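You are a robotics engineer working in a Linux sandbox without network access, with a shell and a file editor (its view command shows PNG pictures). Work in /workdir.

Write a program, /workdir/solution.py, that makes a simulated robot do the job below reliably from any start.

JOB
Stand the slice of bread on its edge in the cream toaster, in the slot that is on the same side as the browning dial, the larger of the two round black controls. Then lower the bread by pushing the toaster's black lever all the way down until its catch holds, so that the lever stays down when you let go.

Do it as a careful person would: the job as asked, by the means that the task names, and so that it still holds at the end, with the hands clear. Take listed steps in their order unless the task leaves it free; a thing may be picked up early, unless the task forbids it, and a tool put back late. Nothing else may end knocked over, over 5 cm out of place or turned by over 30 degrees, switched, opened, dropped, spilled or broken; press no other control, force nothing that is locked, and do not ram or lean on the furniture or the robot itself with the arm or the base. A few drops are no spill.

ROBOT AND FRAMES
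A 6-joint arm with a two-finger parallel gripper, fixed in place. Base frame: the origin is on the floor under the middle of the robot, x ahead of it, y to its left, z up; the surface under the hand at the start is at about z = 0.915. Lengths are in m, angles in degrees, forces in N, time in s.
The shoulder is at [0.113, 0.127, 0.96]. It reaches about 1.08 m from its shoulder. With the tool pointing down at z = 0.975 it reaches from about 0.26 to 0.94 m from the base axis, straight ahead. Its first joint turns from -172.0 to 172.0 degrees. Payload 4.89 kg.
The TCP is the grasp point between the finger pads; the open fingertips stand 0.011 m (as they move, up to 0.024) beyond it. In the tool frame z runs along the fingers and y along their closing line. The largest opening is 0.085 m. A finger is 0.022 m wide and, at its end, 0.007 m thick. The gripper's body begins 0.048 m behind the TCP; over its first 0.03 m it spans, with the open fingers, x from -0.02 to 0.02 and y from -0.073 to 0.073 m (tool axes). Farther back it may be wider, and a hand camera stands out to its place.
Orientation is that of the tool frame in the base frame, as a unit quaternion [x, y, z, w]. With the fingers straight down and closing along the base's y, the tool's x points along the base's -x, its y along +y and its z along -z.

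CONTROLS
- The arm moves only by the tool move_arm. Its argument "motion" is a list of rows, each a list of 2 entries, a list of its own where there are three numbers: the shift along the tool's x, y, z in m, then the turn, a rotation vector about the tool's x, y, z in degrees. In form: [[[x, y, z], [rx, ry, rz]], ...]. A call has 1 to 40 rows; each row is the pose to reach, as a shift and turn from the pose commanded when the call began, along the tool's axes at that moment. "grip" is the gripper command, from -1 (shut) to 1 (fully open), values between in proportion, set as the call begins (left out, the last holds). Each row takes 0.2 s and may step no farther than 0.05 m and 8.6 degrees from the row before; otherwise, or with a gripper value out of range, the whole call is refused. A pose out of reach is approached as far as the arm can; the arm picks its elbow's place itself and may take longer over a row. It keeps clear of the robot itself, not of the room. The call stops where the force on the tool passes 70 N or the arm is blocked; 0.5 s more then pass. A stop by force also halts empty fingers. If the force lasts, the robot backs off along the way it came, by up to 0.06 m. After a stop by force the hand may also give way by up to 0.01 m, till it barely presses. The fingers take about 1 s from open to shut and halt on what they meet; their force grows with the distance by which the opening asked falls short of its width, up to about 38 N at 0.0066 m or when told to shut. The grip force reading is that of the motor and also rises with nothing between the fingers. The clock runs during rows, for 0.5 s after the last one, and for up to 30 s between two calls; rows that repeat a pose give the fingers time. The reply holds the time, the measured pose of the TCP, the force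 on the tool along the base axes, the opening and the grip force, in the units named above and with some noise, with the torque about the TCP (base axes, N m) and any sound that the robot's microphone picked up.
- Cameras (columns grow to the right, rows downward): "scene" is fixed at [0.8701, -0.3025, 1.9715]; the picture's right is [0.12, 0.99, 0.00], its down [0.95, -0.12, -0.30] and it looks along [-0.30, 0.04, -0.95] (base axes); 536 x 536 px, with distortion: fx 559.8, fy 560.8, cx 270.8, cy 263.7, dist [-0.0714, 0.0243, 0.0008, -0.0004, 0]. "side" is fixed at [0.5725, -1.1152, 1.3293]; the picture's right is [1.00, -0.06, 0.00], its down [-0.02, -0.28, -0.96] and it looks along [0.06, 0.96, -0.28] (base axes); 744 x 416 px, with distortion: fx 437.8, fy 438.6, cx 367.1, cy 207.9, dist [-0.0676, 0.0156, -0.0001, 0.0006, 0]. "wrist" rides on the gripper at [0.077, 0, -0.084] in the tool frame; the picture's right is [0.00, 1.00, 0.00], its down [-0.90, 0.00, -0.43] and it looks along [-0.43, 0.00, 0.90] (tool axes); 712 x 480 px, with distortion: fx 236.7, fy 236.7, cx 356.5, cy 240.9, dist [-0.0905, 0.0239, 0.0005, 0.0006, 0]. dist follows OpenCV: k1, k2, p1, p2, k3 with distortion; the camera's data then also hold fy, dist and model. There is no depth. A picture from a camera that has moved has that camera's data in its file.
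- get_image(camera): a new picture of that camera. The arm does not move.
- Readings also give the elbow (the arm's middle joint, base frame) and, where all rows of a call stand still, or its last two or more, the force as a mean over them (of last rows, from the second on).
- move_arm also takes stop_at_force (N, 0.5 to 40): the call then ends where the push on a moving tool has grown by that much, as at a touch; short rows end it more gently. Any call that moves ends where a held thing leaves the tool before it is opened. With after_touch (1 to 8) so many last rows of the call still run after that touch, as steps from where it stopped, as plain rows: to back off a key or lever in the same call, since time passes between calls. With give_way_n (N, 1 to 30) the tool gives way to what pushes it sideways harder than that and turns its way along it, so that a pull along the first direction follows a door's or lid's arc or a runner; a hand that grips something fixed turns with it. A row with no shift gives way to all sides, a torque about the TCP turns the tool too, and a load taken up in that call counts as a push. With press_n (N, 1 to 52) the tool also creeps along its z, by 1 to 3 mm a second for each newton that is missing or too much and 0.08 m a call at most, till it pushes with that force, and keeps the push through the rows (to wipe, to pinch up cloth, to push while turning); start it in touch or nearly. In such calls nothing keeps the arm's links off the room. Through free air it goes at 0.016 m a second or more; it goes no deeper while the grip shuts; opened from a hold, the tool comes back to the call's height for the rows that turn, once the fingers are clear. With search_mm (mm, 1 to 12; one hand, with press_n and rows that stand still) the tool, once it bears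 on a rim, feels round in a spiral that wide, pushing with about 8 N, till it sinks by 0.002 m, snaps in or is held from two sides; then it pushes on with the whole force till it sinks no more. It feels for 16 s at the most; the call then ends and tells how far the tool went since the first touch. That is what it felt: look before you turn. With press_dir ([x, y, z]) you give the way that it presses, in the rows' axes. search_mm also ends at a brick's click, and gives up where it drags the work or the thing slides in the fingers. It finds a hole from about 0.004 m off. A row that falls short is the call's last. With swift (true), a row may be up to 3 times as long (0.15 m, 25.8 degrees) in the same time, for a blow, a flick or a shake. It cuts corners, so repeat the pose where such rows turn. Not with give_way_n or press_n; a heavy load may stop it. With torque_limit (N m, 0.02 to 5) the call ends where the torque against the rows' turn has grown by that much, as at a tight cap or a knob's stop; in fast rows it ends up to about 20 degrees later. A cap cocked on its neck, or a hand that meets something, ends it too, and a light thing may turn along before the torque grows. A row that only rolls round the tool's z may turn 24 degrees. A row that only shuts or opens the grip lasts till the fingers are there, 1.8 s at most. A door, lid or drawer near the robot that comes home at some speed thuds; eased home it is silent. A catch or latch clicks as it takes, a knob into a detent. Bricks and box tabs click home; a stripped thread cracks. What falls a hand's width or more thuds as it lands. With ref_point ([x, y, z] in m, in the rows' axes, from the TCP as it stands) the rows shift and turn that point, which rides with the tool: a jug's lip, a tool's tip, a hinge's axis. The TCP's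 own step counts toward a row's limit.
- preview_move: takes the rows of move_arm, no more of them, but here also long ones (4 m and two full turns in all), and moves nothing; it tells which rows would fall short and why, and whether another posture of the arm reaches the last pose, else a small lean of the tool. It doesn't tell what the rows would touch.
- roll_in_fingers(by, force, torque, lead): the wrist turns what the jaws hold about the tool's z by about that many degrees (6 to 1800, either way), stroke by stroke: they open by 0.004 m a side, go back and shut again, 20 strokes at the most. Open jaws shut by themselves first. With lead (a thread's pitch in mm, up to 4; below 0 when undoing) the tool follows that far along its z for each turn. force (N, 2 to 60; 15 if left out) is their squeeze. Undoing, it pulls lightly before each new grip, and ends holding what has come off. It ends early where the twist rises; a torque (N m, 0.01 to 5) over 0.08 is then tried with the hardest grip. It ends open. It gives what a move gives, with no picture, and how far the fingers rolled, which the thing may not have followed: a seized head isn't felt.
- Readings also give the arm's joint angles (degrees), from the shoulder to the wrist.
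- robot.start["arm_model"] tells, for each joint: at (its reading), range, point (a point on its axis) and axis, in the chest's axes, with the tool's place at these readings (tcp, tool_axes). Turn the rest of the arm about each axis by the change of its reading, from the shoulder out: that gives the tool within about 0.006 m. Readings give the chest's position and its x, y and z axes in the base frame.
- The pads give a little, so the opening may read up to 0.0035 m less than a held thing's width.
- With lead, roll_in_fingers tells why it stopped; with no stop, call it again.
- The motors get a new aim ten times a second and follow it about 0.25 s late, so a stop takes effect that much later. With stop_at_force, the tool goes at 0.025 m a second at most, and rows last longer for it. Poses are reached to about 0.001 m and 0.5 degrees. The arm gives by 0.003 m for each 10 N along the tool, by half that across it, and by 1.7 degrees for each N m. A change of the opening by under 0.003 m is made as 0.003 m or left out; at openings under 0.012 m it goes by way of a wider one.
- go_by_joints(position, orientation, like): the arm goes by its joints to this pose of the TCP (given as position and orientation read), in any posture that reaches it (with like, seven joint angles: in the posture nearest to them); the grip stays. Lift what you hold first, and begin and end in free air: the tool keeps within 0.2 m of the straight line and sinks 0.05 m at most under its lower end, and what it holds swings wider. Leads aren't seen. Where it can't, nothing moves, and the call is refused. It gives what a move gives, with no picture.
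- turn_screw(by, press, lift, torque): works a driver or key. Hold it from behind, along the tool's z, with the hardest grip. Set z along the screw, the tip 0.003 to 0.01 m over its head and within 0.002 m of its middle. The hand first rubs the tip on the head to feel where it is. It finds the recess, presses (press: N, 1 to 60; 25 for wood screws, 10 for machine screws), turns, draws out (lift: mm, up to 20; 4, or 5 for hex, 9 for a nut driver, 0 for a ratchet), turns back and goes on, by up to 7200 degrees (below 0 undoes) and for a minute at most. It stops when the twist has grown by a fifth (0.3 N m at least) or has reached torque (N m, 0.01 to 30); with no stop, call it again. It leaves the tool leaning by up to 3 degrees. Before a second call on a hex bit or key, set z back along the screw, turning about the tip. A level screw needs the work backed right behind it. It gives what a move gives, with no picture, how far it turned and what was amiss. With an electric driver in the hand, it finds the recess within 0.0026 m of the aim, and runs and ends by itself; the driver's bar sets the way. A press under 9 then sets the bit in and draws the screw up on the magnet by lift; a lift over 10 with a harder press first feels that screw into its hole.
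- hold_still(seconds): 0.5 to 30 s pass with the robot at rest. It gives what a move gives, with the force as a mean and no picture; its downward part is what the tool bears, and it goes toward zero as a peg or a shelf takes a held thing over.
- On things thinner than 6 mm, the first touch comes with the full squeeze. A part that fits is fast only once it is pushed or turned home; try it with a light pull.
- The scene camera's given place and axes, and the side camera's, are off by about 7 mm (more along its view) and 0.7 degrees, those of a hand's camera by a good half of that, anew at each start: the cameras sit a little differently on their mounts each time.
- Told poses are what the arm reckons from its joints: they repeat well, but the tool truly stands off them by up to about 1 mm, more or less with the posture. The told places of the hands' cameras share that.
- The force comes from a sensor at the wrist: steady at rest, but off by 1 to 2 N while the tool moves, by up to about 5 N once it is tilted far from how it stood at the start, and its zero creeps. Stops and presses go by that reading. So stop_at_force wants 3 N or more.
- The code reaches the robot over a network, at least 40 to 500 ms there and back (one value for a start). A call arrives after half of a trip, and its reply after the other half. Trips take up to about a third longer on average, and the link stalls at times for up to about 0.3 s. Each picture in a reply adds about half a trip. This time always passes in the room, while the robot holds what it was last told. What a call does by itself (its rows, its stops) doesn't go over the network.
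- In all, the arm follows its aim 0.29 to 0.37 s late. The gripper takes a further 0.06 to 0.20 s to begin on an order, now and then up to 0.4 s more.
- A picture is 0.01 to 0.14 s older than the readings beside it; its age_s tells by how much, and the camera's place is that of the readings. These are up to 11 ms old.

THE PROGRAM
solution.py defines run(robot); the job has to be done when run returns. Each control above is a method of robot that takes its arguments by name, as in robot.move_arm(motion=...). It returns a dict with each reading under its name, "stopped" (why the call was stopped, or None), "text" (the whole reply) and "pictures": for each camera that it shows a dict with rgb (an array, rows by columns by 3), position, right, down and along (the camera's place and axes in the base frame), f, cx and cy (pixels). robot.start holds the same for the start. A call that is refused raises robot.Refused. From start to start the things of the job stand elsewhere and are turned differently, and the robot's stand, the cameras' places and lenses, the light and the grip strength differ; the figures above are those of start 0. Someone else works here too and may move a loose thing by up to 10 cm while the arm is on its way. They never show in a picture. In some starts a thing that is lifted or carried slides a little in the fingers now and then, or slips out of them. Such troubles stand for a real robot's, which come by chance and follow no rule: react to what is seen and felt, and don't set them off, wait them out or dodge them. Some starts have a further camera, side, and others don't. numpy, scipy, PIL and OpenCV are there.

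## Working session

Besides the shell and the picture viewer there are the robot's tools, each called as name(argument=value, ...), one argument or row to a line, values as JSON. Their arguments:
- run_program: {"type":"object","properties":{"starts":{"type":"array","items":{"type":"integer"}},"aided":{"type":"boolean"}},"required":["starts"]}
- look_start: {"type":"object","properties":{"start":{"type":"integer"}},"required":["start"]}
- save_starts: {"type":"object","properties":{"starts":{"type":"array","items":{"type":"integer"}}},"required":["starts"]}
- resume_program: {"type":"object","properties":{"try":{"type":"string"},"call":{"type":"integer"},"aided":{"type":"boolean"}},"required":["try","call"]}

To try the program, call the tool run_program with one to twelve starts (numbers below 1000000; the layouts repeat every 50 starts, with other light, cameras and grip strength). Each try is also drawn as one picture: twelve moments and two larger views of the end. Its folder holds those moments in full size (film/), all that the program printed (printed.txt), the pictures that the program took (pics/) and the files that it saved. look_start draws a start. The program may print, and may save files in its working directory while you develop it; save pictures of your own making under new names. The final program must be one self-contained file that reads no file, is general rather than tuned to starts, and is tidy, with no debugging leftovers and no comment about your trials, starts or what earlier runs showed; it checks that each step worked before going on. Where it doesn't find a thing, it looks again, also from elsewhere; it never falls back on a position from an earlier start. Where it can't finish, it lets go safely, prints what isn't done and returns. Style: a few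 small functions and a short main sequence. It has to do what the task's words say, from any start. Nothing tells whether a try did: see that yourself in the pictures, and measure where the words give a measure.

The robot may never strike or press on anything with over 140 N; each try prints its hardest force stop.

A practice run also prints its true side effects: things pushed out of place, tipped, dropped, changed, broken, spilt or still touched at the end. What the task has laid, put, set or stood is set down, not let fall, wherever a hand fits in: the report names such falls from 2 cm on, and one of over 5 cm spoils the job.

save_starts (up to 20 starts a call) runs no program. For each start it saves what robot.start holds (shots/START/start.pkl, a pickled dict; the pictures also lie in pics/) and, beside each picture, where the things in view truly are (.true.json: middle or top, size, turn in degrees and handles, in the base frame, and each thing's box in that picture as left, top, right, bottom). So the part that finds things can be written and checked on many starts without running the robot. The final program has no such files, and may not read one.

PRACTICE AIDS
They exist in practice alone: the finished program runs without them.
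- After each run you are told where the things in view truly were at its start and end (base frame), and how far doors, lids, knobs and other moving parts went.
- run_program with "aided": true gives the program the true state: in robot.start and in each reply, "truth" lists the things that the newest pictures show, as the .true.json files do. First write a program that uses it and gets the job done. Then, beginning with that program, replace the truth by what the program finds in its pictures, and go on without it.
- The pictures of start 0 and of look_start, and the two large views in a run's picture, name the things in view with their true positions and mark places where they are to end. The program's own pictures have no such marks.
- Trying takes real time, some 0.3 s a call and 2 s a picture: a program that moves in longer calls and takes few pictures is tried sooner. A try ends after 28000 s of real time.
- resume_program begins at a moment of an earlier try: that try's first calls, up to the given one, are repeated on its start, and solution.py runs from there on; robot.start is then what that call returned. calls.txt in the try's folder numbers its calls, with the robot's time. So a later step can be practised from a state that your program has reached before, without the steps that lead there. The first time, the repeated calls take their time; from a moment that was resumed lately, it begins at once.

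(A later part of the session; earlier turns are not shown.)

run_program(
  starts=[118,219,321,422,524,625,726,827,928,1029],
)

```text
start 118: the program ran to its end; ended at 107 s after 63 calls; force stops 0; side effects: none; picture: runs/023_start118/film.png
truly, at the start (base frame, m): slice of bread middle [0.658, -0.482, 0.922]; right toaster slot top [0.867, -0.338, 1.035], turned 0.0 degrees; toaster lever middle [0.836, -0.31, 1.041], slid to -0.0 (shut 0.0, open 0.076)
truly, at the end (base frame, m): slice of bread middle [0.87, -0.338, 1.009]; toaster lever middle [0.836, -0.31, 0.966], slid to 0.0754 (shut 0.0, open 0.076); toaster browning dial middle [0.726, -0.34, 0.953], turned to 100.0 degrees (shut 0.0, open 250.0); toaster cancel button middle [0.73, -0.28, 0.953], slid to -0.0 (shut 0.0, open 0.002); kitchen scale tare button middle [0.726, -0.173, 0.934], slid to -0.0 (shut 0.0, open 0.002); toaster middle [0.867, -0.31, 1.01], turned -90.0 degrees; kitchen scale middle [0.81, -0.115, 0.924], turned -88.0 degrees; left top drawer middle [0.703, -0.071, 0.79], slid to 0.0 (shut 0.0, open 0.48)
truly, parts that move: toaster lever slides from 0 (shut) to 76 (open) mm: -0 at the start, -0 to 75.7 on the way, 75.4 at the end; toaster cancel button slides from 0 (shut) to 2 (open) mm: -0 at the start, -0 to -0 on the way, -0 at the end; toaster browning dial turns from 0 (shut) to 250 (open) degrees: 100 at the start, 100 to 100 on the way, 100 at the end; kitchen scale tare button slides from 0 (shut) to 2 (open) mm: -0 at the start, -0 to -0 on the way, -0 at the end; dial turns from 0 (shut) to 355 (open) degrees: 0 at the start, 0 to 0 on the way, 0 at the end; kettle lid turns from 0 (shut) to 82 (open) degrees: -0 at the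 start, -0 to -0 on the way, -0 at the end; left top drawer slides from 0 (shut) to 480 (open) mm: 0 at the start, 0 to 0 on the way, 0 at the end; kettle switch turns from 0 (shut) to 14 (open) degrees: 0 at the start, 0 to 0 on the way, 0 at the end
Done: the bread stands in the dial-side slot and the lever is latched.

start 219: the program ran to its end; ended at 108 s after 65 calls; force stops 0; side effects: none; picture: runs/023_start219/film.png
truly, at the start (base frame, m): slice of bread middle [0.602, -0.532, 0.922]; right toaster slot top [0.817, -0.288, 1.035], turned 0.0 degrees; toaster lever middle [0.786, -0.26, 1.041], slid to -0.0 (shut 0.0, open 0.076)
truly, at the end (base frame, m): slice of bread middle [0.82, -0.282, 1.009]; toaster lever middle [0.786, -0.26, 0.966], slid to 0.0754 (shut 0.0, open 0.076); toaster browning dial middle [0.677, -0.29, 0.953], turned to 100.0 degrees (shut 0.0, open 250.0); toaster cancel button middle [0.68, -0.23, 0.953], slid to -0.0 (shut 0.0, open 0.002); kitchen scale tare button middle [0.676, -0.123, 0.934], slid to -0.0 (shut 0.0, open 0.002); toaster middle [0.817, -0.26, 1.01], turned -90.0 degrees; kitchen scale middle [0.76, -0.065, 0.924], turned -88.0 degrees; left top drawer middle [0.653, -0.021, 0.79], slid to 0.0 (shut 0.0, open 0.48)
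truly, parts that move: toaster lever slides from 0 (shut) to 76 (open) mm: -0 at the start, -0 to 75.7 on the way, 75.4 at the end; toaster browning dial turns from 0 (shut) to 250 (open) degrees: 100 at the start, 100 to 100 on the way, 100 at the end; kitchen scale tare button slides from 0 (shut) to 2 (open) mm: -0 at the start, -0 to -0 on the way, -0 at the end; dial turns from 0 (shut) to 355 (open) degrees: 0 at the start, 0 to 0 on the way, 0 at the end; kettle lid turns from 0 (shut) to 82 (open) degrees: -0 at the start, -0 to -0 on the way, -0 at the end; toaster cancel button slides from 0 (shut) to 2 (open) mm: -0 at the start, -0 to -0 on the way, -0 at the end; kettle switch turns from 0 (shut) to 14 (open) degrees: 0 at the start, 0 to 0 on the way, 0 at the end; left top drawer slides from 0 (shut) to 480 (open) mm: 0 at the start, 0 to 0 on the way, 0 at the end
Done: the bread stands in the dial-side slot and the lever is latched.

start 321: the program ran to its end; ended at 115 s after 56 calls; force stops 0; side effects: none; picture: runs/023_start321/film.png
truly, at the start (base frame, m): slice of bread middle [0.565, -0.557, 0.922]; right toaster slot top [0.867, -0.288, 1.035], turned 0.0 degrees; toaster lever middle [0.836, -0.26, 1.041], slid to -0.0 (shut 0.0, open 0.076)
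truly, at the end (base frame, m): slice of bread middle [0.866, -0.283, 1.014]; right toaster slot top [0.867, -0.288, 0.96], turned 0.0 degrees; toaster lever middle [0.836, -0.26, 0.966], slid to 0.0754 (shut 0.0, open 0.076); toaster browning dial middle [0.727, -0.29, 0.953], turned to 100.0 degrees (shut 0.0, open 250.0); toaster cancel button middle [0.73, -0.23, 0.953], slid to -0.0 (shut 0.0, open 0.002); kitchen scale tare button middle [0.726, -0.123, 0.934], slid to -0.0 (shut 0.0, open 0.002); toaster middle [0.867, -0.26, 1.01], turned -90.0 degrees; kitchen scale middle [0.81, -0.065, 0.924], turned -88.0 degrees; left top drawer middle [0.703, -0.021, 0.79], slid to 0.0 (shut 0.0, open 0.48)
truly, parts that move: toaster lever slides from 0 (shut) to 76 (open) mm: -0 at the start, -0 to 75.7 on the way, 75.4 at the end; toaster cancel button slides from 0 (shut) to 2 (open) mm: -0 at the start, -0 to -0 on the way, -0 at the end; toaster browning dial turns from 0 (shut) to 250 (open) degrees: 100 at the start, 100 to 100 on the way, 100 at the end; kitchen scale tare button slides from 0 (shut) to 2 (open) mm: -0 at the start, -0 to -0 on the way, -0 at the end; dial turns from 0 (shut) to 355 (open) degrees: 0 at the start, 0 to 0 on the way, 0 at the end; left top drawer slides from 0 (shut) to 480 (open) mm: 0 at the start, 0 to 0 on the way, 0 at the end; kettle switch turns from 0 (shut) to 14 (open) degrees: 0 at the start, 0 to 0 on the way, 0 at the end; dishwasher door turns from 0 (shut) to 89 (open) degrees: -0 at the start, -0 to -0 on the way, -0 at the end
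Done: the bread stands in the dial-side slot and the lever is latched.

start 422: the program ran to its end; ended at 127 s after 75 calls; force stops 0; side effects: none; picture: runs/023_start422/film.png
truly, at the start (base frame, m): slice of bread middle [0.745, -0.513, 0.922]; right toaster slot top [0.867, -0.288, 1.035], turned 0.0 degrees; toaster lever middle [0.836, -0.26, 1.041], slid to -0.0 (shut 0.0, open 0.076)
truly, at the end (base frame, m): slice of bread middle [0.864, -0.283, 1.015]; toaster lever middle [0.836, -0.26, 0.966], slid to 0.0754 (shut 0.0, open 0.076); toaster browning dial middle [0.726, -0.29, 0.953], turned to 100.0 degrees (shut 0.0, open 250.0); toaster cancel button middle [0.73, -0.23, 0.953], slid to -0.0 (shut 0.0, open 0.002); kitchen scale tare button middle [0.726, -0.123, 0.934], slid to -0.0 (shut 0.0, open 0.002); toaster middle [0.867, -0.26, 1.01], turned -90.0 degrees; kitchen scale middle [0.81, -0.065, 0.924], turned -88.0 degrees
truly, parts that move: toaster lever slides from 0 (shut) to 76 (open) mm: -0 at the start, -0 to 75.7 on the way, 75.4 at the end; toaster browning dial turns from 0 (shut) to 250 (open) degrees: 100 at the start, 100 to 100 on the way, 100 at the end; kitchen scale tare button slides from 0 (shut) to 2 (open) mm: -0 at the start, -0 to -0 on the way, -0 at the end; dial turns from 0 (shut) to 355 (open) degrees: 0 at the start, 0 to 0 on the way, 0 at the end; kettle lid turns from 0 (shut) to 82 (open) degrees: -0 at the start, -0 to -0 on the way, -0 at the end; toaster cancel button slides from 0 (shut) to 2 (open) mm: -0 at the start, -0 to -0 on the way, -0 at the end; kettle switch turns from 0 (shut) to 14 (open) degrees: 0 at the start, 0 to 0 on the way, 0 at the end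; dishwasher heat dry button slides from 0 (shut) to 2 (open) mm: -0 at the start, -0 to -0 on the way, -0 at the end
Done: the bread stands in the dial-side slot and the lever is latched.

start 524: the program ran to its end; ended at 122 s after 65 calls; force stops 0; side effects: none; picture: runs/023_start524/film.png
truly, at the start (base frame, m): slice of bread middle [0.645, -0.474, 0.922]; right toaster slot top [0.817, -0.238, 1.035], turned 0.0 degrees; toaster lever middle [0.786, -0.21, 1.041], slid to -0.0 (shut 0.0, open 0.076)
truly, at the end (base frame, m): slice of bread middle [0.815, -0.234, 1.014]; right toaster slot top [0.817, -0.238, 0.96], turned 0.0 degrees; toaster lever middle [0.786, -0.21, 0.966], slid to 0.0754 (shut 0.0, open 0.076); toaster browning dial middle [0.676, -0.24, 0.953], turned to 100.0 degrees (shut 0.0, open 250.0); toaster cancel button middle [0.68, -0.18, 0.953], slid to -0.0 (shut 0.0, open 0.002); kitchen scale tare button middle [0.676, -0.073, 0.934], slid to -0.0 (shut 0.0, open 0.002); toaster middle [0.817, -0.21, 1.01], turned -90.0 degrees; kitchen scale middle [0.76, -0.015, 0.924], turned -88.0 degrees; left top drawer middle [0.653, 0.029, 0.79], slid to 0.0 (shut 0.0, open 0.48)
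truly, parts that move: toaster lever slides from 0 (shut) to 76 (open) mm: -0 at the start, -0 to 75.8 on the way, 75.4 at the end; toaster browning dial turns from 0 (shut) to 250 (open) degrees: 100 at the start, 100 to 100 on the way, 100 at the end; kitchen scale tare button slides from 0 (shut) to 2 (open) mm: -0 at the start, -0 to -0 on the way, -0 at the end; dial turns from 0 (shut) to 355 (open) degrees: 0 at the start, 0 to 0 on the way, 0 at the end; kettle lid turns from 0 (shut) to 82 (open) degrees: -0 at the start, -0 to -0 on the way, -0 at the end; toaster cancel button slides from 0 (shut) to 2 (open) mm: -0 at the start, -0 to -0 on the way, -0 at the end; kettle switch turns from 0 (shut) to 14 (open) degrees: 0 at the start, 0 to 0 on the way, 0 at the end; left top drawer slides from 0 (shut) to 480 (open) mm: 0 at the start, 0 to 0 on the way, 0 at the end
Done: the bread stands in the dial-side slot and the lever is latched.

start 625: the program ran to its end; ended at 108 s after 67 calls; force stops 0; side effects: none; picture: runs/023_start625/film.png
truly, at the start (base frame, m): slice of bread middle [0.726, -0.551, 0.922]; right toaster slot top [0.867, -0.288, 1.035], turned 0.0 degrees; toaster lever middle [0.836, -0.26, 1.041], slid to -0.0 (shut 0.0, open 0.076)
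truly, at the end (base frame, m): slice of bread middle [0.864, -0.282, 1.009]; right toaster slot top [0.867, -0.288, 0.96], turned 0.0 degrees; toaster lever middle [0.836, -0.26, 0.966], slid to 0.0754 (shut 0.0, open 0.076); toaster browning dial middle [0.726, -0.29, 0.953], turned to 100.0 degrees (shut 0.0, open 250.0); toaster cancel button middle [0.73, -0.23, 0.953], slid to -0.0 (shut 0.0, open 0.002); kitchen scale tare button middle [0.726, -0.123, 0.934], slid to -0.0 (shut 0.0, open 0.002); toaster middle [0.867, -0.26, 1.01], turned -90.0 degrees; kitchen scale middle [0.81, -0.065, 0.924], turned -88.0 degrees
truly, parts that move: toaster lever slides from 0 (shut) to 76 (open) mm: -0 at the start, -0 to 75.7 on the way, 75.4 at the end; toaster cancel button slides from 0 (shut) to 2 (open) mm: -0 at the start, -0 to -0 on the way, -0 at the end; toaster browning dial turns from 0 (shut) to 250 (open) degrees: 100 at the start, 100 to 100 on the way, 100 at the end; kitchen scale tare button slides from 0 (shut) to 2 (open) mm: -0 at the start, -0 to -0 on the way, -0 at the end; dial turns from 0 (shut) to 355 (open) degrees: 0 at the start, 0 to 0 on the way, 0 at the end; kettle lid turns from 0 (shut) to 82 (open) degrees: -0 at the start, -0 to -0 on the way, -0 at the end; kettle switch turns from 0 (shut) to 14 (open) degrees: 0 at the start, 0 to 0 on the way, 0 at the end; dishwasher door turns from 0 (shut) to 89 (open) degrees: -0 at the start, -0 to -0 on the way, -0 at the end
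Done: the bread stands in the dial-side slot and the lever is latched.

start 726: the program ran to its end; ended at 126 s after 74 calls; force stops 0; side effects: none; picture: runs/023_start726/film.png
truly, at the start (base frame, m): slice of bread middle [0.625, -0.529, 0.922]; right toaster slot top [0.817, -0.288, 1.035], turned 0.0 degrees; toaster lever middle [0.786, -0.26, 1.041], slid to -0.0 (shut 0.0, open 0.076)
truly, at the end (base frame, m): slice of bread middle [0.813, -0.283, 1.015]; right toaster slot top [0.817, -0.288, 0.96], turned 0.0 degrees; toaster lever middle [0.786, -0.26, 0.966], slid to 0.0754 (shut 0.0, open 0.076); toaster browning dial middle [0.676, -0.29, 0.953], turned to 100.0 degrees (shut 0.0, open 250.0); toaster cancel button middle [0.68, -0.23, 0.953], slid to -0.0 (shut 0.0, open 0.002); kitchen scale tare button middle [0.676, -0.123, 0.934], slid to -0.0 (shut 0.0, open 0.002); toaster middle [0.817, -0.26, 1.01], turned -90.0 degrees; kitchen scale middle [0.76, -0.065, 0.924], turned -88.0 degrees; left top drawer middle [0.653, -0.021, 0.79], slid to 0.0 (shut 0.0, open 0.48)
truly, parts that move: toaster lever slides from 0 (shut) to 76 (open) mm: -0 at the start, -0 to 75.7 on the way, 75.4 at the end; toaster browning dial turns from 0 (shut) to 250 (open) degrees: 100 at the start, 100 to 100 on the way, 100 at the end; kitchen scale tare button slides from 0 (shut) to 2 (open) mm: -0 at the start, -0 to -0 on the way, -0 at the end; dial turns from 0 (shut) to 355 (open) degrees: 0 at the start, 0 to 0 on the way, 0 at the end; toaster cancel button slides from 0 (shut) to 2 (open) mm: -0 at the start, -0 to -0 on the way, -0 at the end; left top drawer slides from 0 (shut) to 480 (open) mm: 0 at the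 start, 0 to 0 on the way, 0 at the end; kettle switch turns from 0 (shut) to 14 (open) degrees: 0 at the start, 0 to 0 on the way, 0 at the end; dishwasher heat dry button slides from 0 (shut) to 2 (open) mm: -0 at the start, -0 to -0 on the way, -0 at the end
Done: the bread stands in the dial-side slot and the lever is latched.

start 827: the program ran to its end; ended at 132 s after 65 calls; force stops 0; side effects: none; picture: runs/023_start827/film.png
truly, at the start (base frame, m): slice of bread middle [0.498, -0.486, 0.922]; right toaster slot top [0.817, -0.288, 1.035], turned 0.0 degrees; toaster lever middle [0.786, -0.26, 1.041], slid to -0.0 (shut 0.0, open 0.076)
truly, at the end (base frame, m): slice of bread middle [0.814, -0.284, 1.014]; toaster lever middle [0.786, -0.26, 0.966], slid to 0.0754 (shut 0.0, open 0.076); toaster browning dial middle [0.676, -0.29, 0.953], turned to 100.0 degrees (shut 0.0, open 250.0); toaster cancel button middle [0.68, -0.23, 0.953], slid to -0.0 (shut 0.0, open 0.002); kitchen scale tare button middle [0.676, -0.123, 0.934], slid to -0.0 (shut 0.0, open 0.002); toaster middle [0.817, -0.26, 1.01], turned -90.0 degrees; kitchen scale middle [0.76, -0.065, 0.924], turned -88.0 degrees
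truly, parts that move: toaster lever slides from 0 (shut) to 76 (open) mm: -0 at the start, -0 to 75.7 on the way, 75.4 at the end; toaster browning dial turns from 0 (shut) to 250 (open) degrees: 100 at the start, 100 to 100 on the way, 100 at the end; kitchen scale tare button slides from 0 (shut) to 2 (open) mm: -0 at the start, -0 to -0 on the way, -0 at the end; dial turns from 0 (shut) to 355 (open) degrees: 0 at the start, 0 to 0 on the way, 0 at the end; toaster cancel button slides from 0 (shut) to 2 (open) mm: -0 at the start, -0 to -0 on the way, -0 at the end; kettle lid turns from 0 (shut) to 82 (open) degrees: -0 at the start, -0 to -0 on the way, -0 at the end; kettle switch turns from 0 (shut) to 14 (open) degrees: 0 at the start, 0 to 0 on the way, 0 at the end; dishwasher heat dry button slides from 0 (shut) to 2 (open) mm: -0 at the start, -0 to -0 on the way, -0 at the end
Done: the bread stands in the dial-side slot and the lever is latched.

start 928: the program ran to its end; ended at 116 s after 65 calls; force stops 0; side effects: none; picture: runs/023_start928/film.png
truly, at the start (base frame, m): slice of bread middle [0.599, -0.462, 0.922]; right toaster slot top [0.917, -0.338, 1.035], turned 0.0 degrees; toaster lever middle [0.886, -0.31, 1.041], slid to -0.0 (shut 0.0, open 0.076)
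truly, at the end (base frame, m): slice of bread middle [0.916, -0.332, 1.015]; toaster lever middle [0.886, -0.31, 0.966], slid to 0.0754 (shut 0.0, open 0.076); toaster browning dial middle [0.777, -0.34, 0.953], turned to 100.0 degrees (shut 0.0, open 250.0); toaster cancel button middle [0.78, -0.28, 0.953], slid to -0.0 (shut 0.0, open 0.002); kitchen scale tare button middle [0.776, -0.173, 0.934], slid to -0.0 (shut 0.0, open 0.002); toaster middle [0.917, -0.31, 1.01], turned -90.0 degrees; kitchen scale middle [0.86, -0.115, 0.924], turned -88.0 degrees
truly, parts that move: toaster lever slides from 0 (shut) to 76 (open) mm: -0 at the start, -0 to 75.7 on the way, 75.4 at the end; toaster browning dial turns from 0 (shut) to 250 (open) degrees: 100 at the start, 100 to 100 on the way, 100 at the end; kitchen scale tare button slides from 0 (shut) to 2 (open) mm: -0 at the start, -0 to -0 on the way, -0 at the end; dial turns from 0 (shut) to 355 (open) degrees: 0 at the start, 0 to 0 on the way, 0 at the end; toaster cancel button slides from 0 (shut) to 2 (open) mm: -0 at the start, -0 to -0 on the way, -0 at the end; kettle switch turns from 0 (shut) to 14 (open) degrees: 0 at the start, 0 to 0 on the way, 0 at the end; dishwasher heat dry button slides from 0 (shut) to 2 (open) mm: -0 at the start, -0 to -0 on the way, -0 at the end; dishwasher normal button slides from 0 (shut) to 2 (open) mm: -0 at the start, -0 to -0 on the way, -0 at the end
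Done: the bread stands in the dial-side slot and the lever is latched.

start 1029: the program ran to its end; ended at 118 s after 74 calls; force stops 0; side effects: none; picture: runs/023_start1029/film.png
truly, at the start (base frame, m): slice of bread middle [0.632, -0.555, 0.922]; right toaster slot top [0.867, -0.288, 1.035], turned 0.0 degrees; toaster lever middle [0.836, -0.26, 1.041], slid to -0.0 (shut 0.0, open 0.076)
truly, at the end (base frame, m): slice of bread middle [0.865, -0.283, 1.015]; toaster lever middle [0.836, -0.26, 0.966], slid to 0.0754 (shut 0.0, open 0.076); toaster browning dial middle [0.726, -0.29, 0.953], turned to 100.0 degrees (shut 0.0, open 250.0); toaster cancel button middle [0.73, -0.23, 0.953], slid to -0.0 (shut 0.0, open 0.002); kitchen scale tare button middle [0.726, -0.123, 0.934], slid to -0.0 (shut 0.0, open 0.002); toaster middle [0.867, -0.26, 1.01], turned -90.0 degrees; kitchen scale middle [0.81, -0.065, 0.924], turned -88.0 degrees
truly, parts that move: toaster lever slides from 0 (shut) to 76 (open) mm: -0 at the start, -0 to 75.7 on the way, 75.4 at the end; toaster browning dial turns from 0 (shut) to 250 (open) degrees: 100 at the start, 100 to 100 on the way, 100 at the end; kitchen scale tare button slides from 0 (shut) to 2 (open) mm: -0 at the start, -0 to -0 on the way, -0 at the end; dial turns from 0 (shut) to 355 (open) degrees: 0 at the start, 0 to 0 on the way, 0 at the end; kettle lid turns from 0 (shut) to 82 (open) degrees: -0 at the start, -0 to -0 on the way, -0 at the end; toaster cancel button slides from 0 (shut) to 2 (open) mm: -0 at the start, -0 to -0 on the way, -0 at the end; kettle switch turns from 0 (shut) to 14 (open) degrees: 0 at the start, 0 to 0 on the way, 0 at the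 end; cracker box flap turns from 0 (shut) to 190 (open) degrees: -0 at the start, -0 to -0 on the way, -0 at the end
Done: the bread stands in the dial-side slot and the lever is latched.
```

```bash
cd /workdir && cmp solution.py final_v1.py && cat solution.py
```

```text
"""Stand a slice of bread in the toaster's dial-side slot and latch the lever.

The slice lies flat and is wider than the jaws. It is therefore pushed by its crust
until it overhangs the counter, pinched there, turned upright and set into the slot.
"""
from contextlib import suppress
from types import SimpleNamespace

import cv2
import numpy as np
from scipy.optimize import least_squares
from scipy.spatial.transform import Rotation
from scipy.stats import siegelslopes

UP = np.array([0.0, 0.0, 1.0])
FINGERTIP = np.array([0.0, 0.0, 0.024])  # the shut fingers' end in the tool frame
COUNTER_Z = 0.915

BREAD_THICKNESS = 0.013
CRUST = 0.003
TOASTER_HEIGHT = 0.192
TOASTER_HALF = np.array([0.135, 0.082])
PLATE_SIZE = np.array([0.187, 0.108])    # the metal plate round the two slots
SLOT_OFFSET = 0.028    # from the toaster's middle to either slot
SLOT_DEPTH = 0.072     # from the toaster's top to the raised carriage
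LEVER_OUT = 0.154      # from the toaster's middle to the lever's handle
LEVER_TRAVEL = 0.076

PINCH_Y = -0.60        # beside the robot, where the arm can hold the hand level
LANE = 0.18            # strip along the counter's edge that is clear of appliances and cupboards
INSET = 0.018          # how far the slice's middle stays on the counter
LEAN = 40.0            # angle between the fingers and the held slice's upright
HOVER = 0.03           # room under the carried slice


class Trouble(Exception):
    """A step that cannot be finished."""


# ---------------------------------------------------------------- geometry

def heading(degrees):
    return np.array([np.cos(np.radians(degrees)), np.sin(np.radians(degrees)), 0.0])


def bearing(vector):
    return np.degrees(np.arctan2(vector[1], vector[0]))


def wrap(degrees, period=360.0):
    return (degrees + period / 2) % period - period / 2


def lens(picture):
    """Camera matrix, distortion and axes (as rows) of a picture."""
    matrix = np.array([[picture["f"], 0, picture["cx"]],
                       [0, picture.get("fy", picture["f"]), picture["cy"]], [0, 0, 1.0]])
    axes = np.array([picture["right"], picture["down"], picture["along"]], float)
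    return matrix, np.array(picture.get("dist", np.zeros(5)), float), axes


def on_plane(picture, pixels, level, normal=UP):
    """Where the pixels' rays meet the plane normal . p = level (NaN where they miss it)."""
    matrix, dist, axes = lens(picture)
    flat = cv2.undistortPoints(np.array(pixels, float).reshape(-1, 1, 2), matrix, dist)[:, 0]
    rays = np.c_[flat, np.ones(len(flat))] @ axes
    depth = (level - normal @ picture["position"]) / (rays @ normal + 1e-12)
    return picture["position"] + rays * np.where(depth > 0, depth, np.nan)[:, None]


def to_pixels(picture, points):
    matrix, dist, axes = lens(picture)
    seen = (np.atleast_2d(points) - picture["position"]) @ axes.T
    return cv2.projectPoints(seen, np.zeros(3), np.zeros(3), matrix, dist)[0][:, 0]


# ---------------------------------------------------------------- seeing

def patches(picture, bright, level, normal=UP):
    """Yield the pale (or the enclosed dark) patches of a picture, measured on a plane.

    Wood, crust and black parts all lack blue, so that channel is cut at many levels.
    """
    across = heading(0) if normal[2] else np.cross(UP, normal)
    basis = np.array([across, np.cross(normal, across)])
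    blue = cv2.resize(np.ascontiguousarray(picture["rgb"][..., 2]), None, fx=2, fy=2)
    blue = cv2.GaussianBlur(blue, (0, 0), 1.0)
    for cut in range(40, 230, 10):
        contours, tree = cv2.findContours(np.uint8(blue > cut), cv2.RETR_CCOMP, cv2.CHAIN_APPROX_NONE)
        for i, contour in enumerate(contours):
            if len(contour) < 30 or (tree[0, i, 3] < 0) != bright:
                continue
            pixels = contour[:, 0] / 2 - 0.25
            points = on_plane(picture, pixels, level, normal)
            flat = np.float32(points @ basis.T)
            if np.isnan(flat).any() or cv2.contourArea(flat) < 1e-5:
                continue
            moments = cv2.moments(flat[:, None])
            area = moments["m00"]
            _, size, yaw = cv2.minAreaRect(flat)
            yield SimpleNamespace(
                pixels=pixels, points=points, area=area, size=np.sort(size)[::-1],
                fill=area / np.prod(size), yaw=yaw + 90 * (size[1] > size[0]),
                centre=np.array([moments["m10"], moments["m01"]]) / area @ basis + level * normal)


def steadiest(found):
    """Of the patches, one from the middle of the place that recurs at the most levels."""
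    groups = [[b for b in found if np.linalg.norm(a.centre - b.centre) < 0.01] for a in found]
    group = max(groups, key=len, default=[None])
    return group[len(group) // 2]


def colours(picture, outline):
    """The colours within an outline given in pixels."""
    mask = np.zeros(picture["rgb"].shape[:2], np.uint8)
    cv2.fillPoly(mask, [np.int32(np.round(outline))], 1)
    return picture["rgb"][mask > 0].astype(float)


def see_bread(picture, level=COUNTER_Z):
    """The crumb of a slice that lies flat, or None."""
    found = []
    for patch in patches(picture, True, level + BREAD_THICKNESS):
        if 0.094 < patch.size[1] and patch.size[0] < 0.122 and 0.83 < patch.fill < 0.91:
            red, _, blue = np.median(colours(picture, patch.pixels), axis=0)
            if 0.45 < blue / red < 1.1:
                found.append(patch)
    return steadiest(found)


def see_plate(picture):
    """The toaster's slotted plate, with the pixels of its four corners, or None."""
    level = COUNTER_Z + TOASTER_HEIGHT
    plate = steadiest([patch for patch in patches(picture, False, level)
                       if np.abs(patch.size / PLATE_SIZE - 1).max() < 0.17 and patch.fill > 0.88])
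    if plate:
        plate.yaw = wrap(plate.yaw, 180)
        lines = []
        for k in range(4):
            out, along = ((plate.points - plate.centre) @ heading(plate.yaw + 90 * j) for j in (k, k + 1))
            side = plate.points[(out > 0) & (np.abs(along) < 0.42 * plate.size[1 - k % 2])]
            dx, dy, x, y = cv2.fitLine(np.float32(side[:, :2] * 1000), cv2.DIST_HUBER, 0, 0.01, 0.001).ravel()
            lines.append([dy, -dx, (dx * y - dy * x) / 1000])
        corners = np.cross(lines, np.roll(lines, -1, axis=0))
        plate.corners = to_pixels(picture, corners / corners[:, 2:] * [1, 1, level])
    return plate


def see_edge(picture, near, span):
    """The counter's front edge about a point: its inward normal and level, or None."""
    xs, ys = near[0] + np.arange(-span, span, span / 250), near[1] + np.linspace(-0.2, 0.2, 60)
    grid = np.array([[x, y, COUNTER_Z] for y in ys for x in xs])
    pixels = np.float32(to_pixels(picture, grid)).reshape(len(ys), len(xs), 2)
    view = cv2.remap(cv2.GaussianBlur(picture["rgb"], (0, 0), 0.8), pixels, None, cv2.INTER_LINEAR).astype(float)
    wood = view[..., 2] < 0.52 * view[..., 0] - 2
    other = ~wood & (view.sum(axis=2) > 0)
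    reach = 20
    sums = [np.lib.stride_tricks.sliding_window_view(m, reach, axis=1).sum(axis=2) for m in (other, wood)]
    step = sums[0][:, :-reach] + sums[1][:, reach:]
    good = step.max(axis=1) > 1.8 * reach
    x, y = xs[step.argmax(axis=1) + reach][good], ys[good]
    if len(x) < 20:
        return None
    slope, x0 = siegelslopes(x, y)
    if np.sum(np.abs(x0 + slope * y - x) < span / 50) < 20:
        return None
    normal = heading(bearing([1, -slope]))
    return SimpleNamespace(normal=normal, level=x0 * normal[0])


def see_controls(picture, toaster):
    """The lever's handle and the dial's side (1 left, -1 right) on the toaster's front, or None."""
    found = list(patches(picture, False, toaster.back @ toaster.top - TOASTER_HALF[0], toaster.back))
    for patch in found:
        patch.aside = toaster.left @ (patch.centre - toaster.top)
    found = [patch for patch in found if abs(patch.aside) < 0.06 and COUNTER_Z < patch.centre[2] < toaster.top[2]]
    knobs = [patch for patch in found if 0.009 < patch.size[1] and patch.size[0] < min(0.04, 1.5 * patch.size[1])]
    left, right = (steadiest([knob for knob in knobs if side * knob.aside > 0.015]) for side in (1, -1))
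    lever = steadiest([patch for patch in found if 0.06 < patch.size[0] < 0.13 and 0.025 < patch.size[1] < 0.055])
    if not (left and right and lever):
        return None
    wings = lever.points[np.abs((lever.points - lever.centre) @ toaster.left) > 0.012]
    handle = (wings.min(axis=0) + wings.max(axis=0)) / 2 - (LEVER_OUT - TOASTER_HALF[0]) * toaster.back
    return SimpleNamespace(handle=handle, dial_side=1 if left.area > right.area else -1)


def see_crust(picture, near):
    """The pixels of an upright slice's crust that shows about a point, or None."""
    red, green, blue = cv2.split(cv2.GaussianBlur(picture["rgb"], (0, 0), 1.0))
    mask = np.uint8((blue < 0.42 * red) & (green < 0.8 * red) & (red > 60))
    _, labels = cv2.connectedComponents(cv2.morphologyEx(mask, cv2.MORPH_OPEN, np.ones((3, 3))))
    column, row = np.int32(to_pixels(picture, near)[0])
    counts = np.bincount(labels[row - 30:row + 30, column - 30:column + 30].ravel(), minlength=2)[1:]
    return np.argwhere(labels == counts.argmax() + 1)[:, ::-1] if counts.max() > 200 else None


def toaster_in_place(picture, toaster):
    """Whether the pale rim and the dark free slot show where they were surveyed."""
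    back, left, free = toaster.back, toaster.left, toaster.top - toaster.slot
    spots = [0.03 * back + 0.062 * left, 0.03 * back - 0.062 * left, 0.103 * back + free, 0.06 * back + free]
    columns, rows = np.int32(np.round(to_pixels(picture, toaster.top + spots))).T
    *rim, slot = picture["rgb"][rows, columns, 2].astype(float)
    return min(rim) > 0.45 * max(rim) > slot + 10


# ---------------------------------------------------------------- moving

def pointing(yaw=0.0, tilt=0.0, roll=0.0):
    """Tool orientation: fingers down, then tilted up towards the heading yaw."""
    return Rotation.from_euler("ZYZ", [yaw, 180 - tilt, roll], degrees=True)


def raised(pose, height):
    return pose[0] + height * UP, pose[1]


def grip_for(gap):
    return float(np.clip(gap / 0.0425 - 1, -1, 1))


class Hand:
    """Moves the tool through base-frame poses and takes corrected wrist pictures."""

    def __init__(self, robot):
        self.robot = robot
        self.reading = robot.start
        self.mount_error = np.zeros(6)

    @property
    def position(self):
        return np.array(self.reading["position"])

    @property
    def turn(self):
        return Rotation.from_quat(self.reading["orientation"])

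    def rows(self, poses):
        back = self.turn.inv()
        return [[back.apply(position - self.position).tolist(),
                 (back * turn).as_rotvec(degrees=True).tolist()] for position, turn in poses]

    def reaches(self, *poses):
        reply = self.robot.preview_move(motion=self.rows(poses))
        return "short" not in reply["text"]

    def move(self, *poses, step=0.04, gap=None, **options):
        """Go through (position, turn) poses and settle; False if the move was stopped."""
        path = [(self.position, self.turn)]
        for position, turn in poses:
            start, start_turn = path[-1]
            swing = (start_turn.inv() * turn).as_rotvec()
            count = int(max(np.linalg.norm(position - start) / step, np.linalg.norm(swing) / 0.135)) + 1
            path += [(start + (position - start) * share, start_turn * Rotation.from_rotvec(swing * share))
                     for share in np.arange(1, count + 1) / count]
        path = path[1:] + path[-1:]
        if gap is not None:
            options["grip"] = grip_for(gap)
        for first in range(0, len(path), 40):
            self.reading = self.robot.move_arm(motion=self.rows(path[first:first + 40]), **options)
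            if self.reading["stopped"]:
                return False
        return True

    def go(self, *poses, **options):
        """A move through free air, which has to arrive."""
        if not self.move(*poses, **options) or np.linalg.norm(self.position - poses[-1][0]) > 0.01:
            raise Trouble(f"the arm did not get to its aim ({self.reading['stopped']})")

    def shift(self, by, **options):
        return self.move((self.position + by, self.turn), **options)

    def set_gap(self, gap):
        self.reading = self.robot.move_arm(motion=[[[0, 0, 0], [0, 0, 0]]], grip=grip_for(gap))

    def squeeze(self):
        """The grip force, as the mean of two readings."""
        return (self.reading["gripper_force"] + self.robot.hold_still(seconds=0.5)["gripper_force"]) / 2

    def look(self, camera="wrist"):
        reply = self.robot.get_image(camera=camera)
        picture = reply["pictures"][camera]
        return remounted(picture, self.mount_error) if camera == "wrist" else picture


def remounted(picture, error):
    """The picture with its camera shifted and turned along the camera's own axes."""
    axes = lens(picture)[2]
    right, down, along = Rotation.from_rotvec(error[3:]).as_matrix() @ axes
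    return dict(picture, position=picture["position"] + error[:3] @ axes, right=right, down=down, along=along)


# ---------------------------------------------------------------- finding things

def search(hand, see, what):
    """Look with the fixed cameras, then with the hand's camera from several places."""
    for y in (None, -0.2, -0.55, 0.1):
        if y is not None:
            hand.go((np.array([0.42, y, COUNTER_Z + 0.37]), pointing(0, 25)), gap=0.085)
        for camera in sorted(hand.robot.start["pictures"]):
            found = see(hand.look(camera))
            if found:
                return found
    raise Trouble(f"cannot find {what}")


def fit_plate(views):
    """Fit the plate's pose and the hand camera's mounting error to (picture, plate) pairs."""
    def misfit(guess):
        centre, yaw, size, error = guess[:3], guess[3], guess[4:6], guess[6:]
        corners = centre + (np.array([[1, 1], [-1, 1], [-1, -1], [1, -1]]) * size / 2
                            @ [heading(yaw), heading(yaw + 90)])
        pixels = [to_pixels(remounted(picture, error), corners) - plate.corners for picture, plate in views]
        return np.r_[np.ravel(pixels) / 0.5, error[:3] / 0.004, error[3:] / 0.007,
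                     (centre[2] - COUNTER_Z - TOASTER_HEIGHT) / 0.001]

    first = views[0][1]
    fit = least_squares(misfit, np.r_[first.centre, first.yaw, PLATE_SIZE, np.zeros(6)], loss="soft_l1", x_scale="jac")
    yaw = fit.x[3]
    return SimpleNamespace(top=fit.x[:3], yaw=yaw, back=heading(yaw), left=heading(yaw + 90)), fit.x[6:]


def survey_toaster(hand):
    """Locate the toaster from three hand views, which also calibrates the hand's camera."""
    hand.mount_error = np.zeros(6)
    for _ in range(3):
        rough = search(hand, see_plate, "the toaster")
        views = []
        for short, height, tilt, roll in ((0.08, 0.095, 25, 0), (0.12, 0.12, 15, 90), (0.12, 0.09, 40, 180)):
< truncated lines 331-334 >
...icture)))
        hand.go((place - 0.1 * heading(rough.yaw), pointing(rough.yaw, 35, 90)),
                (place - 0.15 * heading(rough.yaw), pointing(rough.yaw, 35)))
        views = [view for view in views if view[1]]
        if len(views) > 1 and np.ptp([plate.centre for _, plate in views], axis=0).max() < 0.03:
            toaster, hand.mount_error = fit_plate(views)
            return toaster
    raise Trouble("cannot see the toaster's slots clearly")


def find_controls(hand, toaster):
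    for away, drop in ((0.24, 0.04), (0.25, 0.06), (0.22, 0.03)):
        place = toaster.top - away * toaster.back - drop * UP
        hand.go((place, pointing(toaster.yaw, 45)), gap=0.085)
        controls = see_controls(hand.look(), toaster)
        if controls:
            return controls
    raise Trouble("cannot see the toaster's lever and dial")


def inset_of(point, edge):
    return edge.normal @ point - edge.level


def at_inset(point, edge, inset):
    return point + (inset - inset_of(point, edge)) * edge.normal


def find_edge(hand):
    """The counter's front edge, seen from nearly above at the place for the pinch."""
    spot = np.array([0.45, PINCH_Y, COUNTER_Z])
    rough = search(hand, lambda picture: see_edge(picture, spot + [0, 0.2, 0], 0.3), "the counter's edge")
    for inset, height in ((0.11, 0.12), (0.13, 0.2)):
        hand.go((at_inset(spot, rough, inset) + height * UP, pointing()), gap=0.085)
        edge = see_edge(hand.look(), at_inset(spot, rough, 0), 0.06)
        if edge:
            return edge
    raise Trouble("cannot see the counter's edge from close by")


def find_bread(hand, edge, near=None):
    """A close view of the lying slice, taken from the clear strip along the edge."""
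    for _ in range(4):
        if near is None:
            near = search(hand, see_bread, "the bread").centre
        beyond = max(inset_of(near, edge) + 0.07 - LANE, 0)
        place = near + (0.07 - beyond) * edge.normal + (0.13 + beyond / 3) * UP
        hand.go((place, pointing(0, min(130 * beyond, 35))), gap=0.085)
        bread, near = see_bread(hand.look()), None
        if bread:
            return bread
    raise Trouble("cannot see the bread from close by")


# ---------------------------------------------------------------- pushing the slice to the edge

def still_there(hand, bread):
    """Whether no wood shows where the slice was last seen."""
    picture = hand.look()
    red, _, blue = colours(picture, to_pixels(picture, 0.85 * bread.points + 0.15 * bread.centre)).T
    wood, crumb = np.sum((blue < 0.35 * red) & (red > 50)), np.sum((blue > 0.45 * red) & (red > 110))
    return wood < 0.03 * crumb


def push_track(bread, course, shift):
    """The slice's middles and courses as it is steered from the course into the shift's direction."""
    centre, way = bread.centre, heading(bearing(shift))
    track, rest = [(centre, course)], shift @ way
    while rest > 0.0005:
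        step = min(rest, 0.01)
        course += np.clip(wrap(bearing(way) - course), -700 * step, 700 * step)
        centre, rest = centre + step * heading(course), rest - step * heading(course) @ way
        track.append((centre, course))
    return track


def push_poses(bread, track, tilt):
    """Tool poses that set two fingertips behind the crust, follow the track and back off."""
    course = track[0][1]
    ahead, aside = ((bread.points - bread.centre) @ heading(course + turn) for turn in (0, 90))
    left, right = (ahead[np.abs(aside - side) < 0.004].min() for side in (0.034, -0.034))
    twist = wrap(course + 45, 180) - 45 - course + np.degrees((right - left) / 0.068)
    behind = CRUST - (left + right) / 2
    first, last = ((centre - 0.015 * heading(course), course) for centre, course in (track[0], track[-1]))
    poses = []
    for centre, course in [first, *track, track[-1], track[-1], last]:
        turn = pointing(course + twist, tilt)
        leading = max(turn.apply([[0.011, 0, 0.009], [-0.011, 0, 0.019]]) @ heading(course))
        height = COUNTER_Z + 0.004 - turn.apply([0.011, 0, 0.019])[2]
        poses.append((centre * [1, 1, 0] - (behind + leading) * heading(course) + height * UP, turn))
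    return poses


def clear_of(toaster, pose):
    """Whether the fingers, the hand and its camera keep off the toaster and its lever."""
    parts = pose[0] + pose[1].apply([[0, 0.03, -0.05], [0, -0.03, -0.05], [0.06, 0, -0.09], [-0.03, 0, -0.11]])
    local = (parts - toaster.top + 0.015 * toaster.back) @ np.transpose([toaster.back, toaster.left])
    return np.linalg.norm(np.maximum(np.abs(local) - TOASTER_HALF - [0.015, 0], 0), axis=1).min() > 0.05


def plan_push(hand, bread, goal, toaster, edge):
    """Poses for the side that needs the least steering and that the hand gets to, or None."""
    shift = goal - bread.centre
    nearest = wrap(bread.yaw - bearing(shift), 90)
    for course in bearing(shift) + nearest - np.array([0, np.copysign(90, nearest)]):
        track = push_track(bread, course, shift)
        insets = [inset_of(centre, edge) for centre, _ in track]
        if min(insets) < min(insets[0], INSET) - 0.004:
            continue
        for tilt in (0, 18, 32):
            poses = push_poses(bread, track, tilt)
            rakes = poses[0][1].apply([1, 0, 0]) @ heading(course) > 0
            if ((rakes or not tilt) and all(clear_of(toaster, pose) for pose in poses)
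                    and hand.reaches(raised(poses[0], 0.05), *poses[::3])):
                return poses
    return None


def push(hand, bread, poses):
    """Lower the fingers behind the slice and push, unless it has been moved meanwhile."""
    hand.go((hand.position, poses[0][1]), raised(poses[0], 0.05), raised(poses[0], 0.018), gap=0.06)
    if still_there(hand, bread) and hand.move(poses[0], step=0.004, stop_at_force=3) and still_there(hand, bread):
        hand.move(*poses[1:], step=0.02)
    hand.shift(0.05 * UP)


def drag(hand, bread, shift):
    """Draw the slice out by a light touch on top, where no finger gets behind it."""
    way = heading(bearing(shift))
    turn = pointing(np.clip(bearing(-way), -90, 60), 32)
    touch = (bread.centre + 0.02 * way - turn.apply([0.011, 0, 0.023]), turn)
    hand.go((hand.position, turn), raised(touch, 0.04), raised(touch, 0.008), gap=0.03)
    if still_there(hand, bread):
        hand.move(raised(touch, -0.005), step=0.002, stop_at_force=3)
        hand.shift(min(shift @ way, 0.12) * way, step=0.012, press_n=3, press_dir=turn.inv().apply(-UP).tolist())
    hand.shift(0.04 * UP)


def bring_to_edge(hand, toaster, edge):
    """Slide the slice until it overhangs the counter squarely; return it as it then lies."""
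    near = None
    for _ in range(10):
        bread = find_bread(hand, edge, near)
        inset, askew = inset_of(bread.centre, edge), abs(wrap(bread.yaw - bearing(edge.normal), 90))
        lined_up = abs(bread.centre[1] - PINCH_Y) < 0.075 and askew < 8 + 600 * max(inset - INSET - 0.02, 0)
        if lined_up and inset < INSET + 0.005:
            return bread
        poses = None
        if lined_up and inset < 0.17:
            near = at_inset(bread.centre, edge, INSET)
            poses = plan_push(hand, bread, near, toaster, edge)
        if not poses:
            near = at_inset(np.array([0, PINCH_Y, bread.centre[2]]), edge, 0.13)
            poses = plan_push(hand, bread, near, toaster, edge)
        if poses:
            push(hand, bread, poses)
        else:
            drag(hand, bread, near - bread.centre)
            near = hand.position * [1, 1, 0] + bread.centre[2] * UP
    raise Trouble("cannot bring the bread to the counter's edge")


# ---------------------------------------------------------------- into the toaster

def plan_grasp(bread, edge):
    """The way to the overhang, the pose that pinches it, and the middle of the slice's far edge."""
    middle = bread.centre - BREAD_THICKNESS / 2 * UP
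    foot = at_inset(middle, edge, inset_of(bread.points.T, edge).max() + CRUST)
    turn = pointing(bearing(edge.normal) - LEAN, 90, 90)
    place = at_inset(middle, edge, -0.015) - 0.008 * np.cross(UP, edge.normal) - turn.apply(FINGERTIP)
    outside = (place - 0.045 * edge.normal, turn)
    return [(place + 0.13 * UP, pointing(-90, 35)), raised(outside, 0.05), outside], (place, turn), foot


def plan_route(grasp, foot, edge, toaster):
    """The way from the pinch to above the slot, and the pose with the slice's foot at the slot's mouth.

    The slice is limp, so its foot rests on the counter while it is slid inward and stood up.
    """
    route = []
    for angle in range(0, 91, 5):
        swing = Rotation.from_rotvec(np.radians(angle) * np.cross(UP, edge.normal))
        shift = np.interp(angle, [15, 35], [0, 0.06]) * edge.normal + np.interp(angle, [70, 90], [0, HOVER]) * UP
        route.append((foot + shift + swing.apply(grasp[0] - foot), swing * grasp[1]))
    turn = pointing(toaster.yaw, LEAN)
    mouth = (toaster.slot + (turn * grasp[1].inv()).apply(grasp[0] - foot), turn)
    before = (mouth[0] - 0.26 * toaster.back + HOVER * UP, turn)
    return route + [raised(before, -TOASTER_HEIGHT), before, raised(mouth, HOVER)], mouth


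def pinch(hand):
    """Close a little farther each time until the fingers just hold, so as not to dent the crumb."""
    for gap in np.arange(0.009, 0.004, -0.0005):
        hand.set_gap(0.0145)
        hand.set_gap(gap)
        if hand.squeeze() > 0.8:
            return True
    return False


def holds_bread(hand):
    """Whether the slice is in the fingers. A slack grip is tightened before it counts as empty."""
    if hand.squeeze() > 0.25:
        return True
    hand.set_gap(max(hand.reading["finger_gap"] - 0.0035, 0.003))
    return hand.squeeze() > 0.25


def carry(hand, route):
    """Follow the route on from its nearest pose; False if the slice is lost or the way is barred."""
    for _ in range(3):
        nearest = np.argmin([np.linalg.norm(position - hand.position) for position, _ in route])
        arrived = hand.move(*route[nearest:], step=0.03)
        if not holds_bread(hand):
            return False
        if arrived:
            return True
    return False


def lower_corner(hand):
    """A wrist picture and the pixel of the held slice's near lower corner (NaN if it doesn't show)."""
    picture = hand.look()
    crust = see_crust(picture, hand.position - 0.04 * UP)
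    if crust is None:
        return picture, np.full(2, np.nan)
    return picture, crust[crust[:, 1] < crust[:, 1].min() + 15].mean(axis=0)


def insert(hand, mouth, toaster):
    """Line the slice up with the slot and lower it onto the carriage; False if it won't go in."""
    near, far = (toaster.slot + reach * toaster.back for reach in (-0.05, 0.05))
    for far_shift in (0, -0.004, 0.004):
        picture, corner = lower_corner(hand)
        off = toaster.left @ (on_plane(picture, corner, toaster.back @ near, toaster.back)[0] - near)
        if not (abs(off) < 0.025 and toaster_in_place(picture, toaster)):
            return False
        swing = Rotation.from_rotvec((off + far_shift) / 0.1 * UP)
        aim = (far + far_shift * toaster.left + swing.apply(mouth[0] - far), swing * mouth[1])
        entered = hand.move(raised(aim, HOVER - 0.005), raised(aim, -0.015), step=0.005, stop_at_force=4)
        if entered and np.linalg.norm(lower_corner(hand)[1] - corner) < 8:
            hand.move(raised(aim, -SLOT_DEPTH), step=0.005, stop_at_force=4)
            if hand.position[2] < aim[0][2] - SLOT_DEPTH + 0.015:
                return True
        hand.move(raised(aim, HOVER), raised(mouth, HOVER), step=0.01)
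        if not holds_bread(hand):
            return False
    return False


def let_go(hand):
    """Open the fingers enough to free the slice, then draw the hand back and up."""
    hand.set_gap(max(hand.reading["finger_gap"], 0.035))
    hand.shift(hand.turn.apply([0, 0, -0.04]))
    hand.shift(0.05 * UP)


def try_loading(hand, toaster, edge):
    """Take the slice to the slot. If it won't go in, lay it back where it was pinched."""
    bread = bring_to_edge(hand, toaster, edge)
    approach, grasp, foot = plan_grasp(bread, edge)
    route, mouth = plan_route(grasp, foot, edge, toaster)
    hand.go(*approach[:-1], gap=0.05)
    if still_there(hand, bread):
        hand.go(approach[-1])
        if hand.move(grasp, step=0.005, stop_at_force=4) and pinch(hand):
            inserted = carry(hand, route) and insert(hand, mouth, toaster)
            if inserted or not (holds_bread(hand) and carry(hand, route[::-1])):
                let_go(hand)
                return
        hand.set_gap(0.05)
    hand.go(*approach[::-1])


def stands_in_slot(hand, toaster):
    """Whether, seen from above, a slice's crust runs along the slot."""
    turn = pointing(toaster.yaw, 27)
    over, before = ((toaster.slot - short * toaster.back + 0.12 * UP, turn) for short in (0.04, 0.26))
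    on_the_way = [before] if hand.position[2] < toaster.top[2] + 0.08 else []
    hand.go(*on_the_way, over, gap=0.085)
    picture, ridge = hand.look(), toaster.slot + 0.035 * UP
    crust = see_crust(picture, ridge)
    hand.go(before)
    if crust is None:
        return False
    along, aside = np.array([toaster.back, toaster.left]) @ (on_plane(picture, crust, ridge[2]) - ridge).T
    return np.ptp(along) > 0.08 and np.ptp(aside) < 0.06 and abs(aside.mean()) < SLOT_OFFSET


def load_toaster(hand):
    """Stand the slice in the dial-side slot, measuring everything anew for each attempt."""
    for _ in range(6):
        toaster = survey_toaster(hand)
        toaster.slot = toaster.top + find_controls(hand, toaster).dial_side * SLOT_OFFSET * toaster.left
        try_loading(hand, toaster, find_edge(hand))
        if stands_in_slot(hand, toaster):
            return toaster
    raise Trouble("the bread does not get into the slot")


def latch_lever(hand, toaster):
    """Push the lever down to its stop and see that it stays there."""
    top = find_controls(hand, toaster).handle
    turn = pointing(toaster.yaw, 20)
    start = (top - turn.apply(FINGERTIP), turn)
    for force in (8, 14, 20):
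        hand.go((start[0] - 0.04 * toaster.back + 0.025 * UP, turn), raised(start, 0.025), gap=0)
        hand.move(raised(start, -LEVER_TRAVEL - 0.01), step=0.004, stop_at_force=force)
        hand.shift(0.012 * UP)
        hand.shift(-0.04 * toaster.back)
        if find_controls(hand, toaster).handle[2] < top[2] - 0.9 * LEVER_TRAVEL:
            return
    raise Trouble("the lever does not stay down")


def run(robot):
    hand = Hand(robot)
    undone = "the bread is not in its slot and the lever is not down"
    try:
        toaster = load_toaster(hand)
        undone = "the lever is not latched"
        latch_lever(hand, toaster)
        print("Done: the bread stands in the dial-side slot and the lever is latched.")
    except (Trouble, robot.Refused) as trouble:
        print(f"Not done: {undone} ({trouble}).")
    with suppress(robot.Refused):
        let_go(hand)
```

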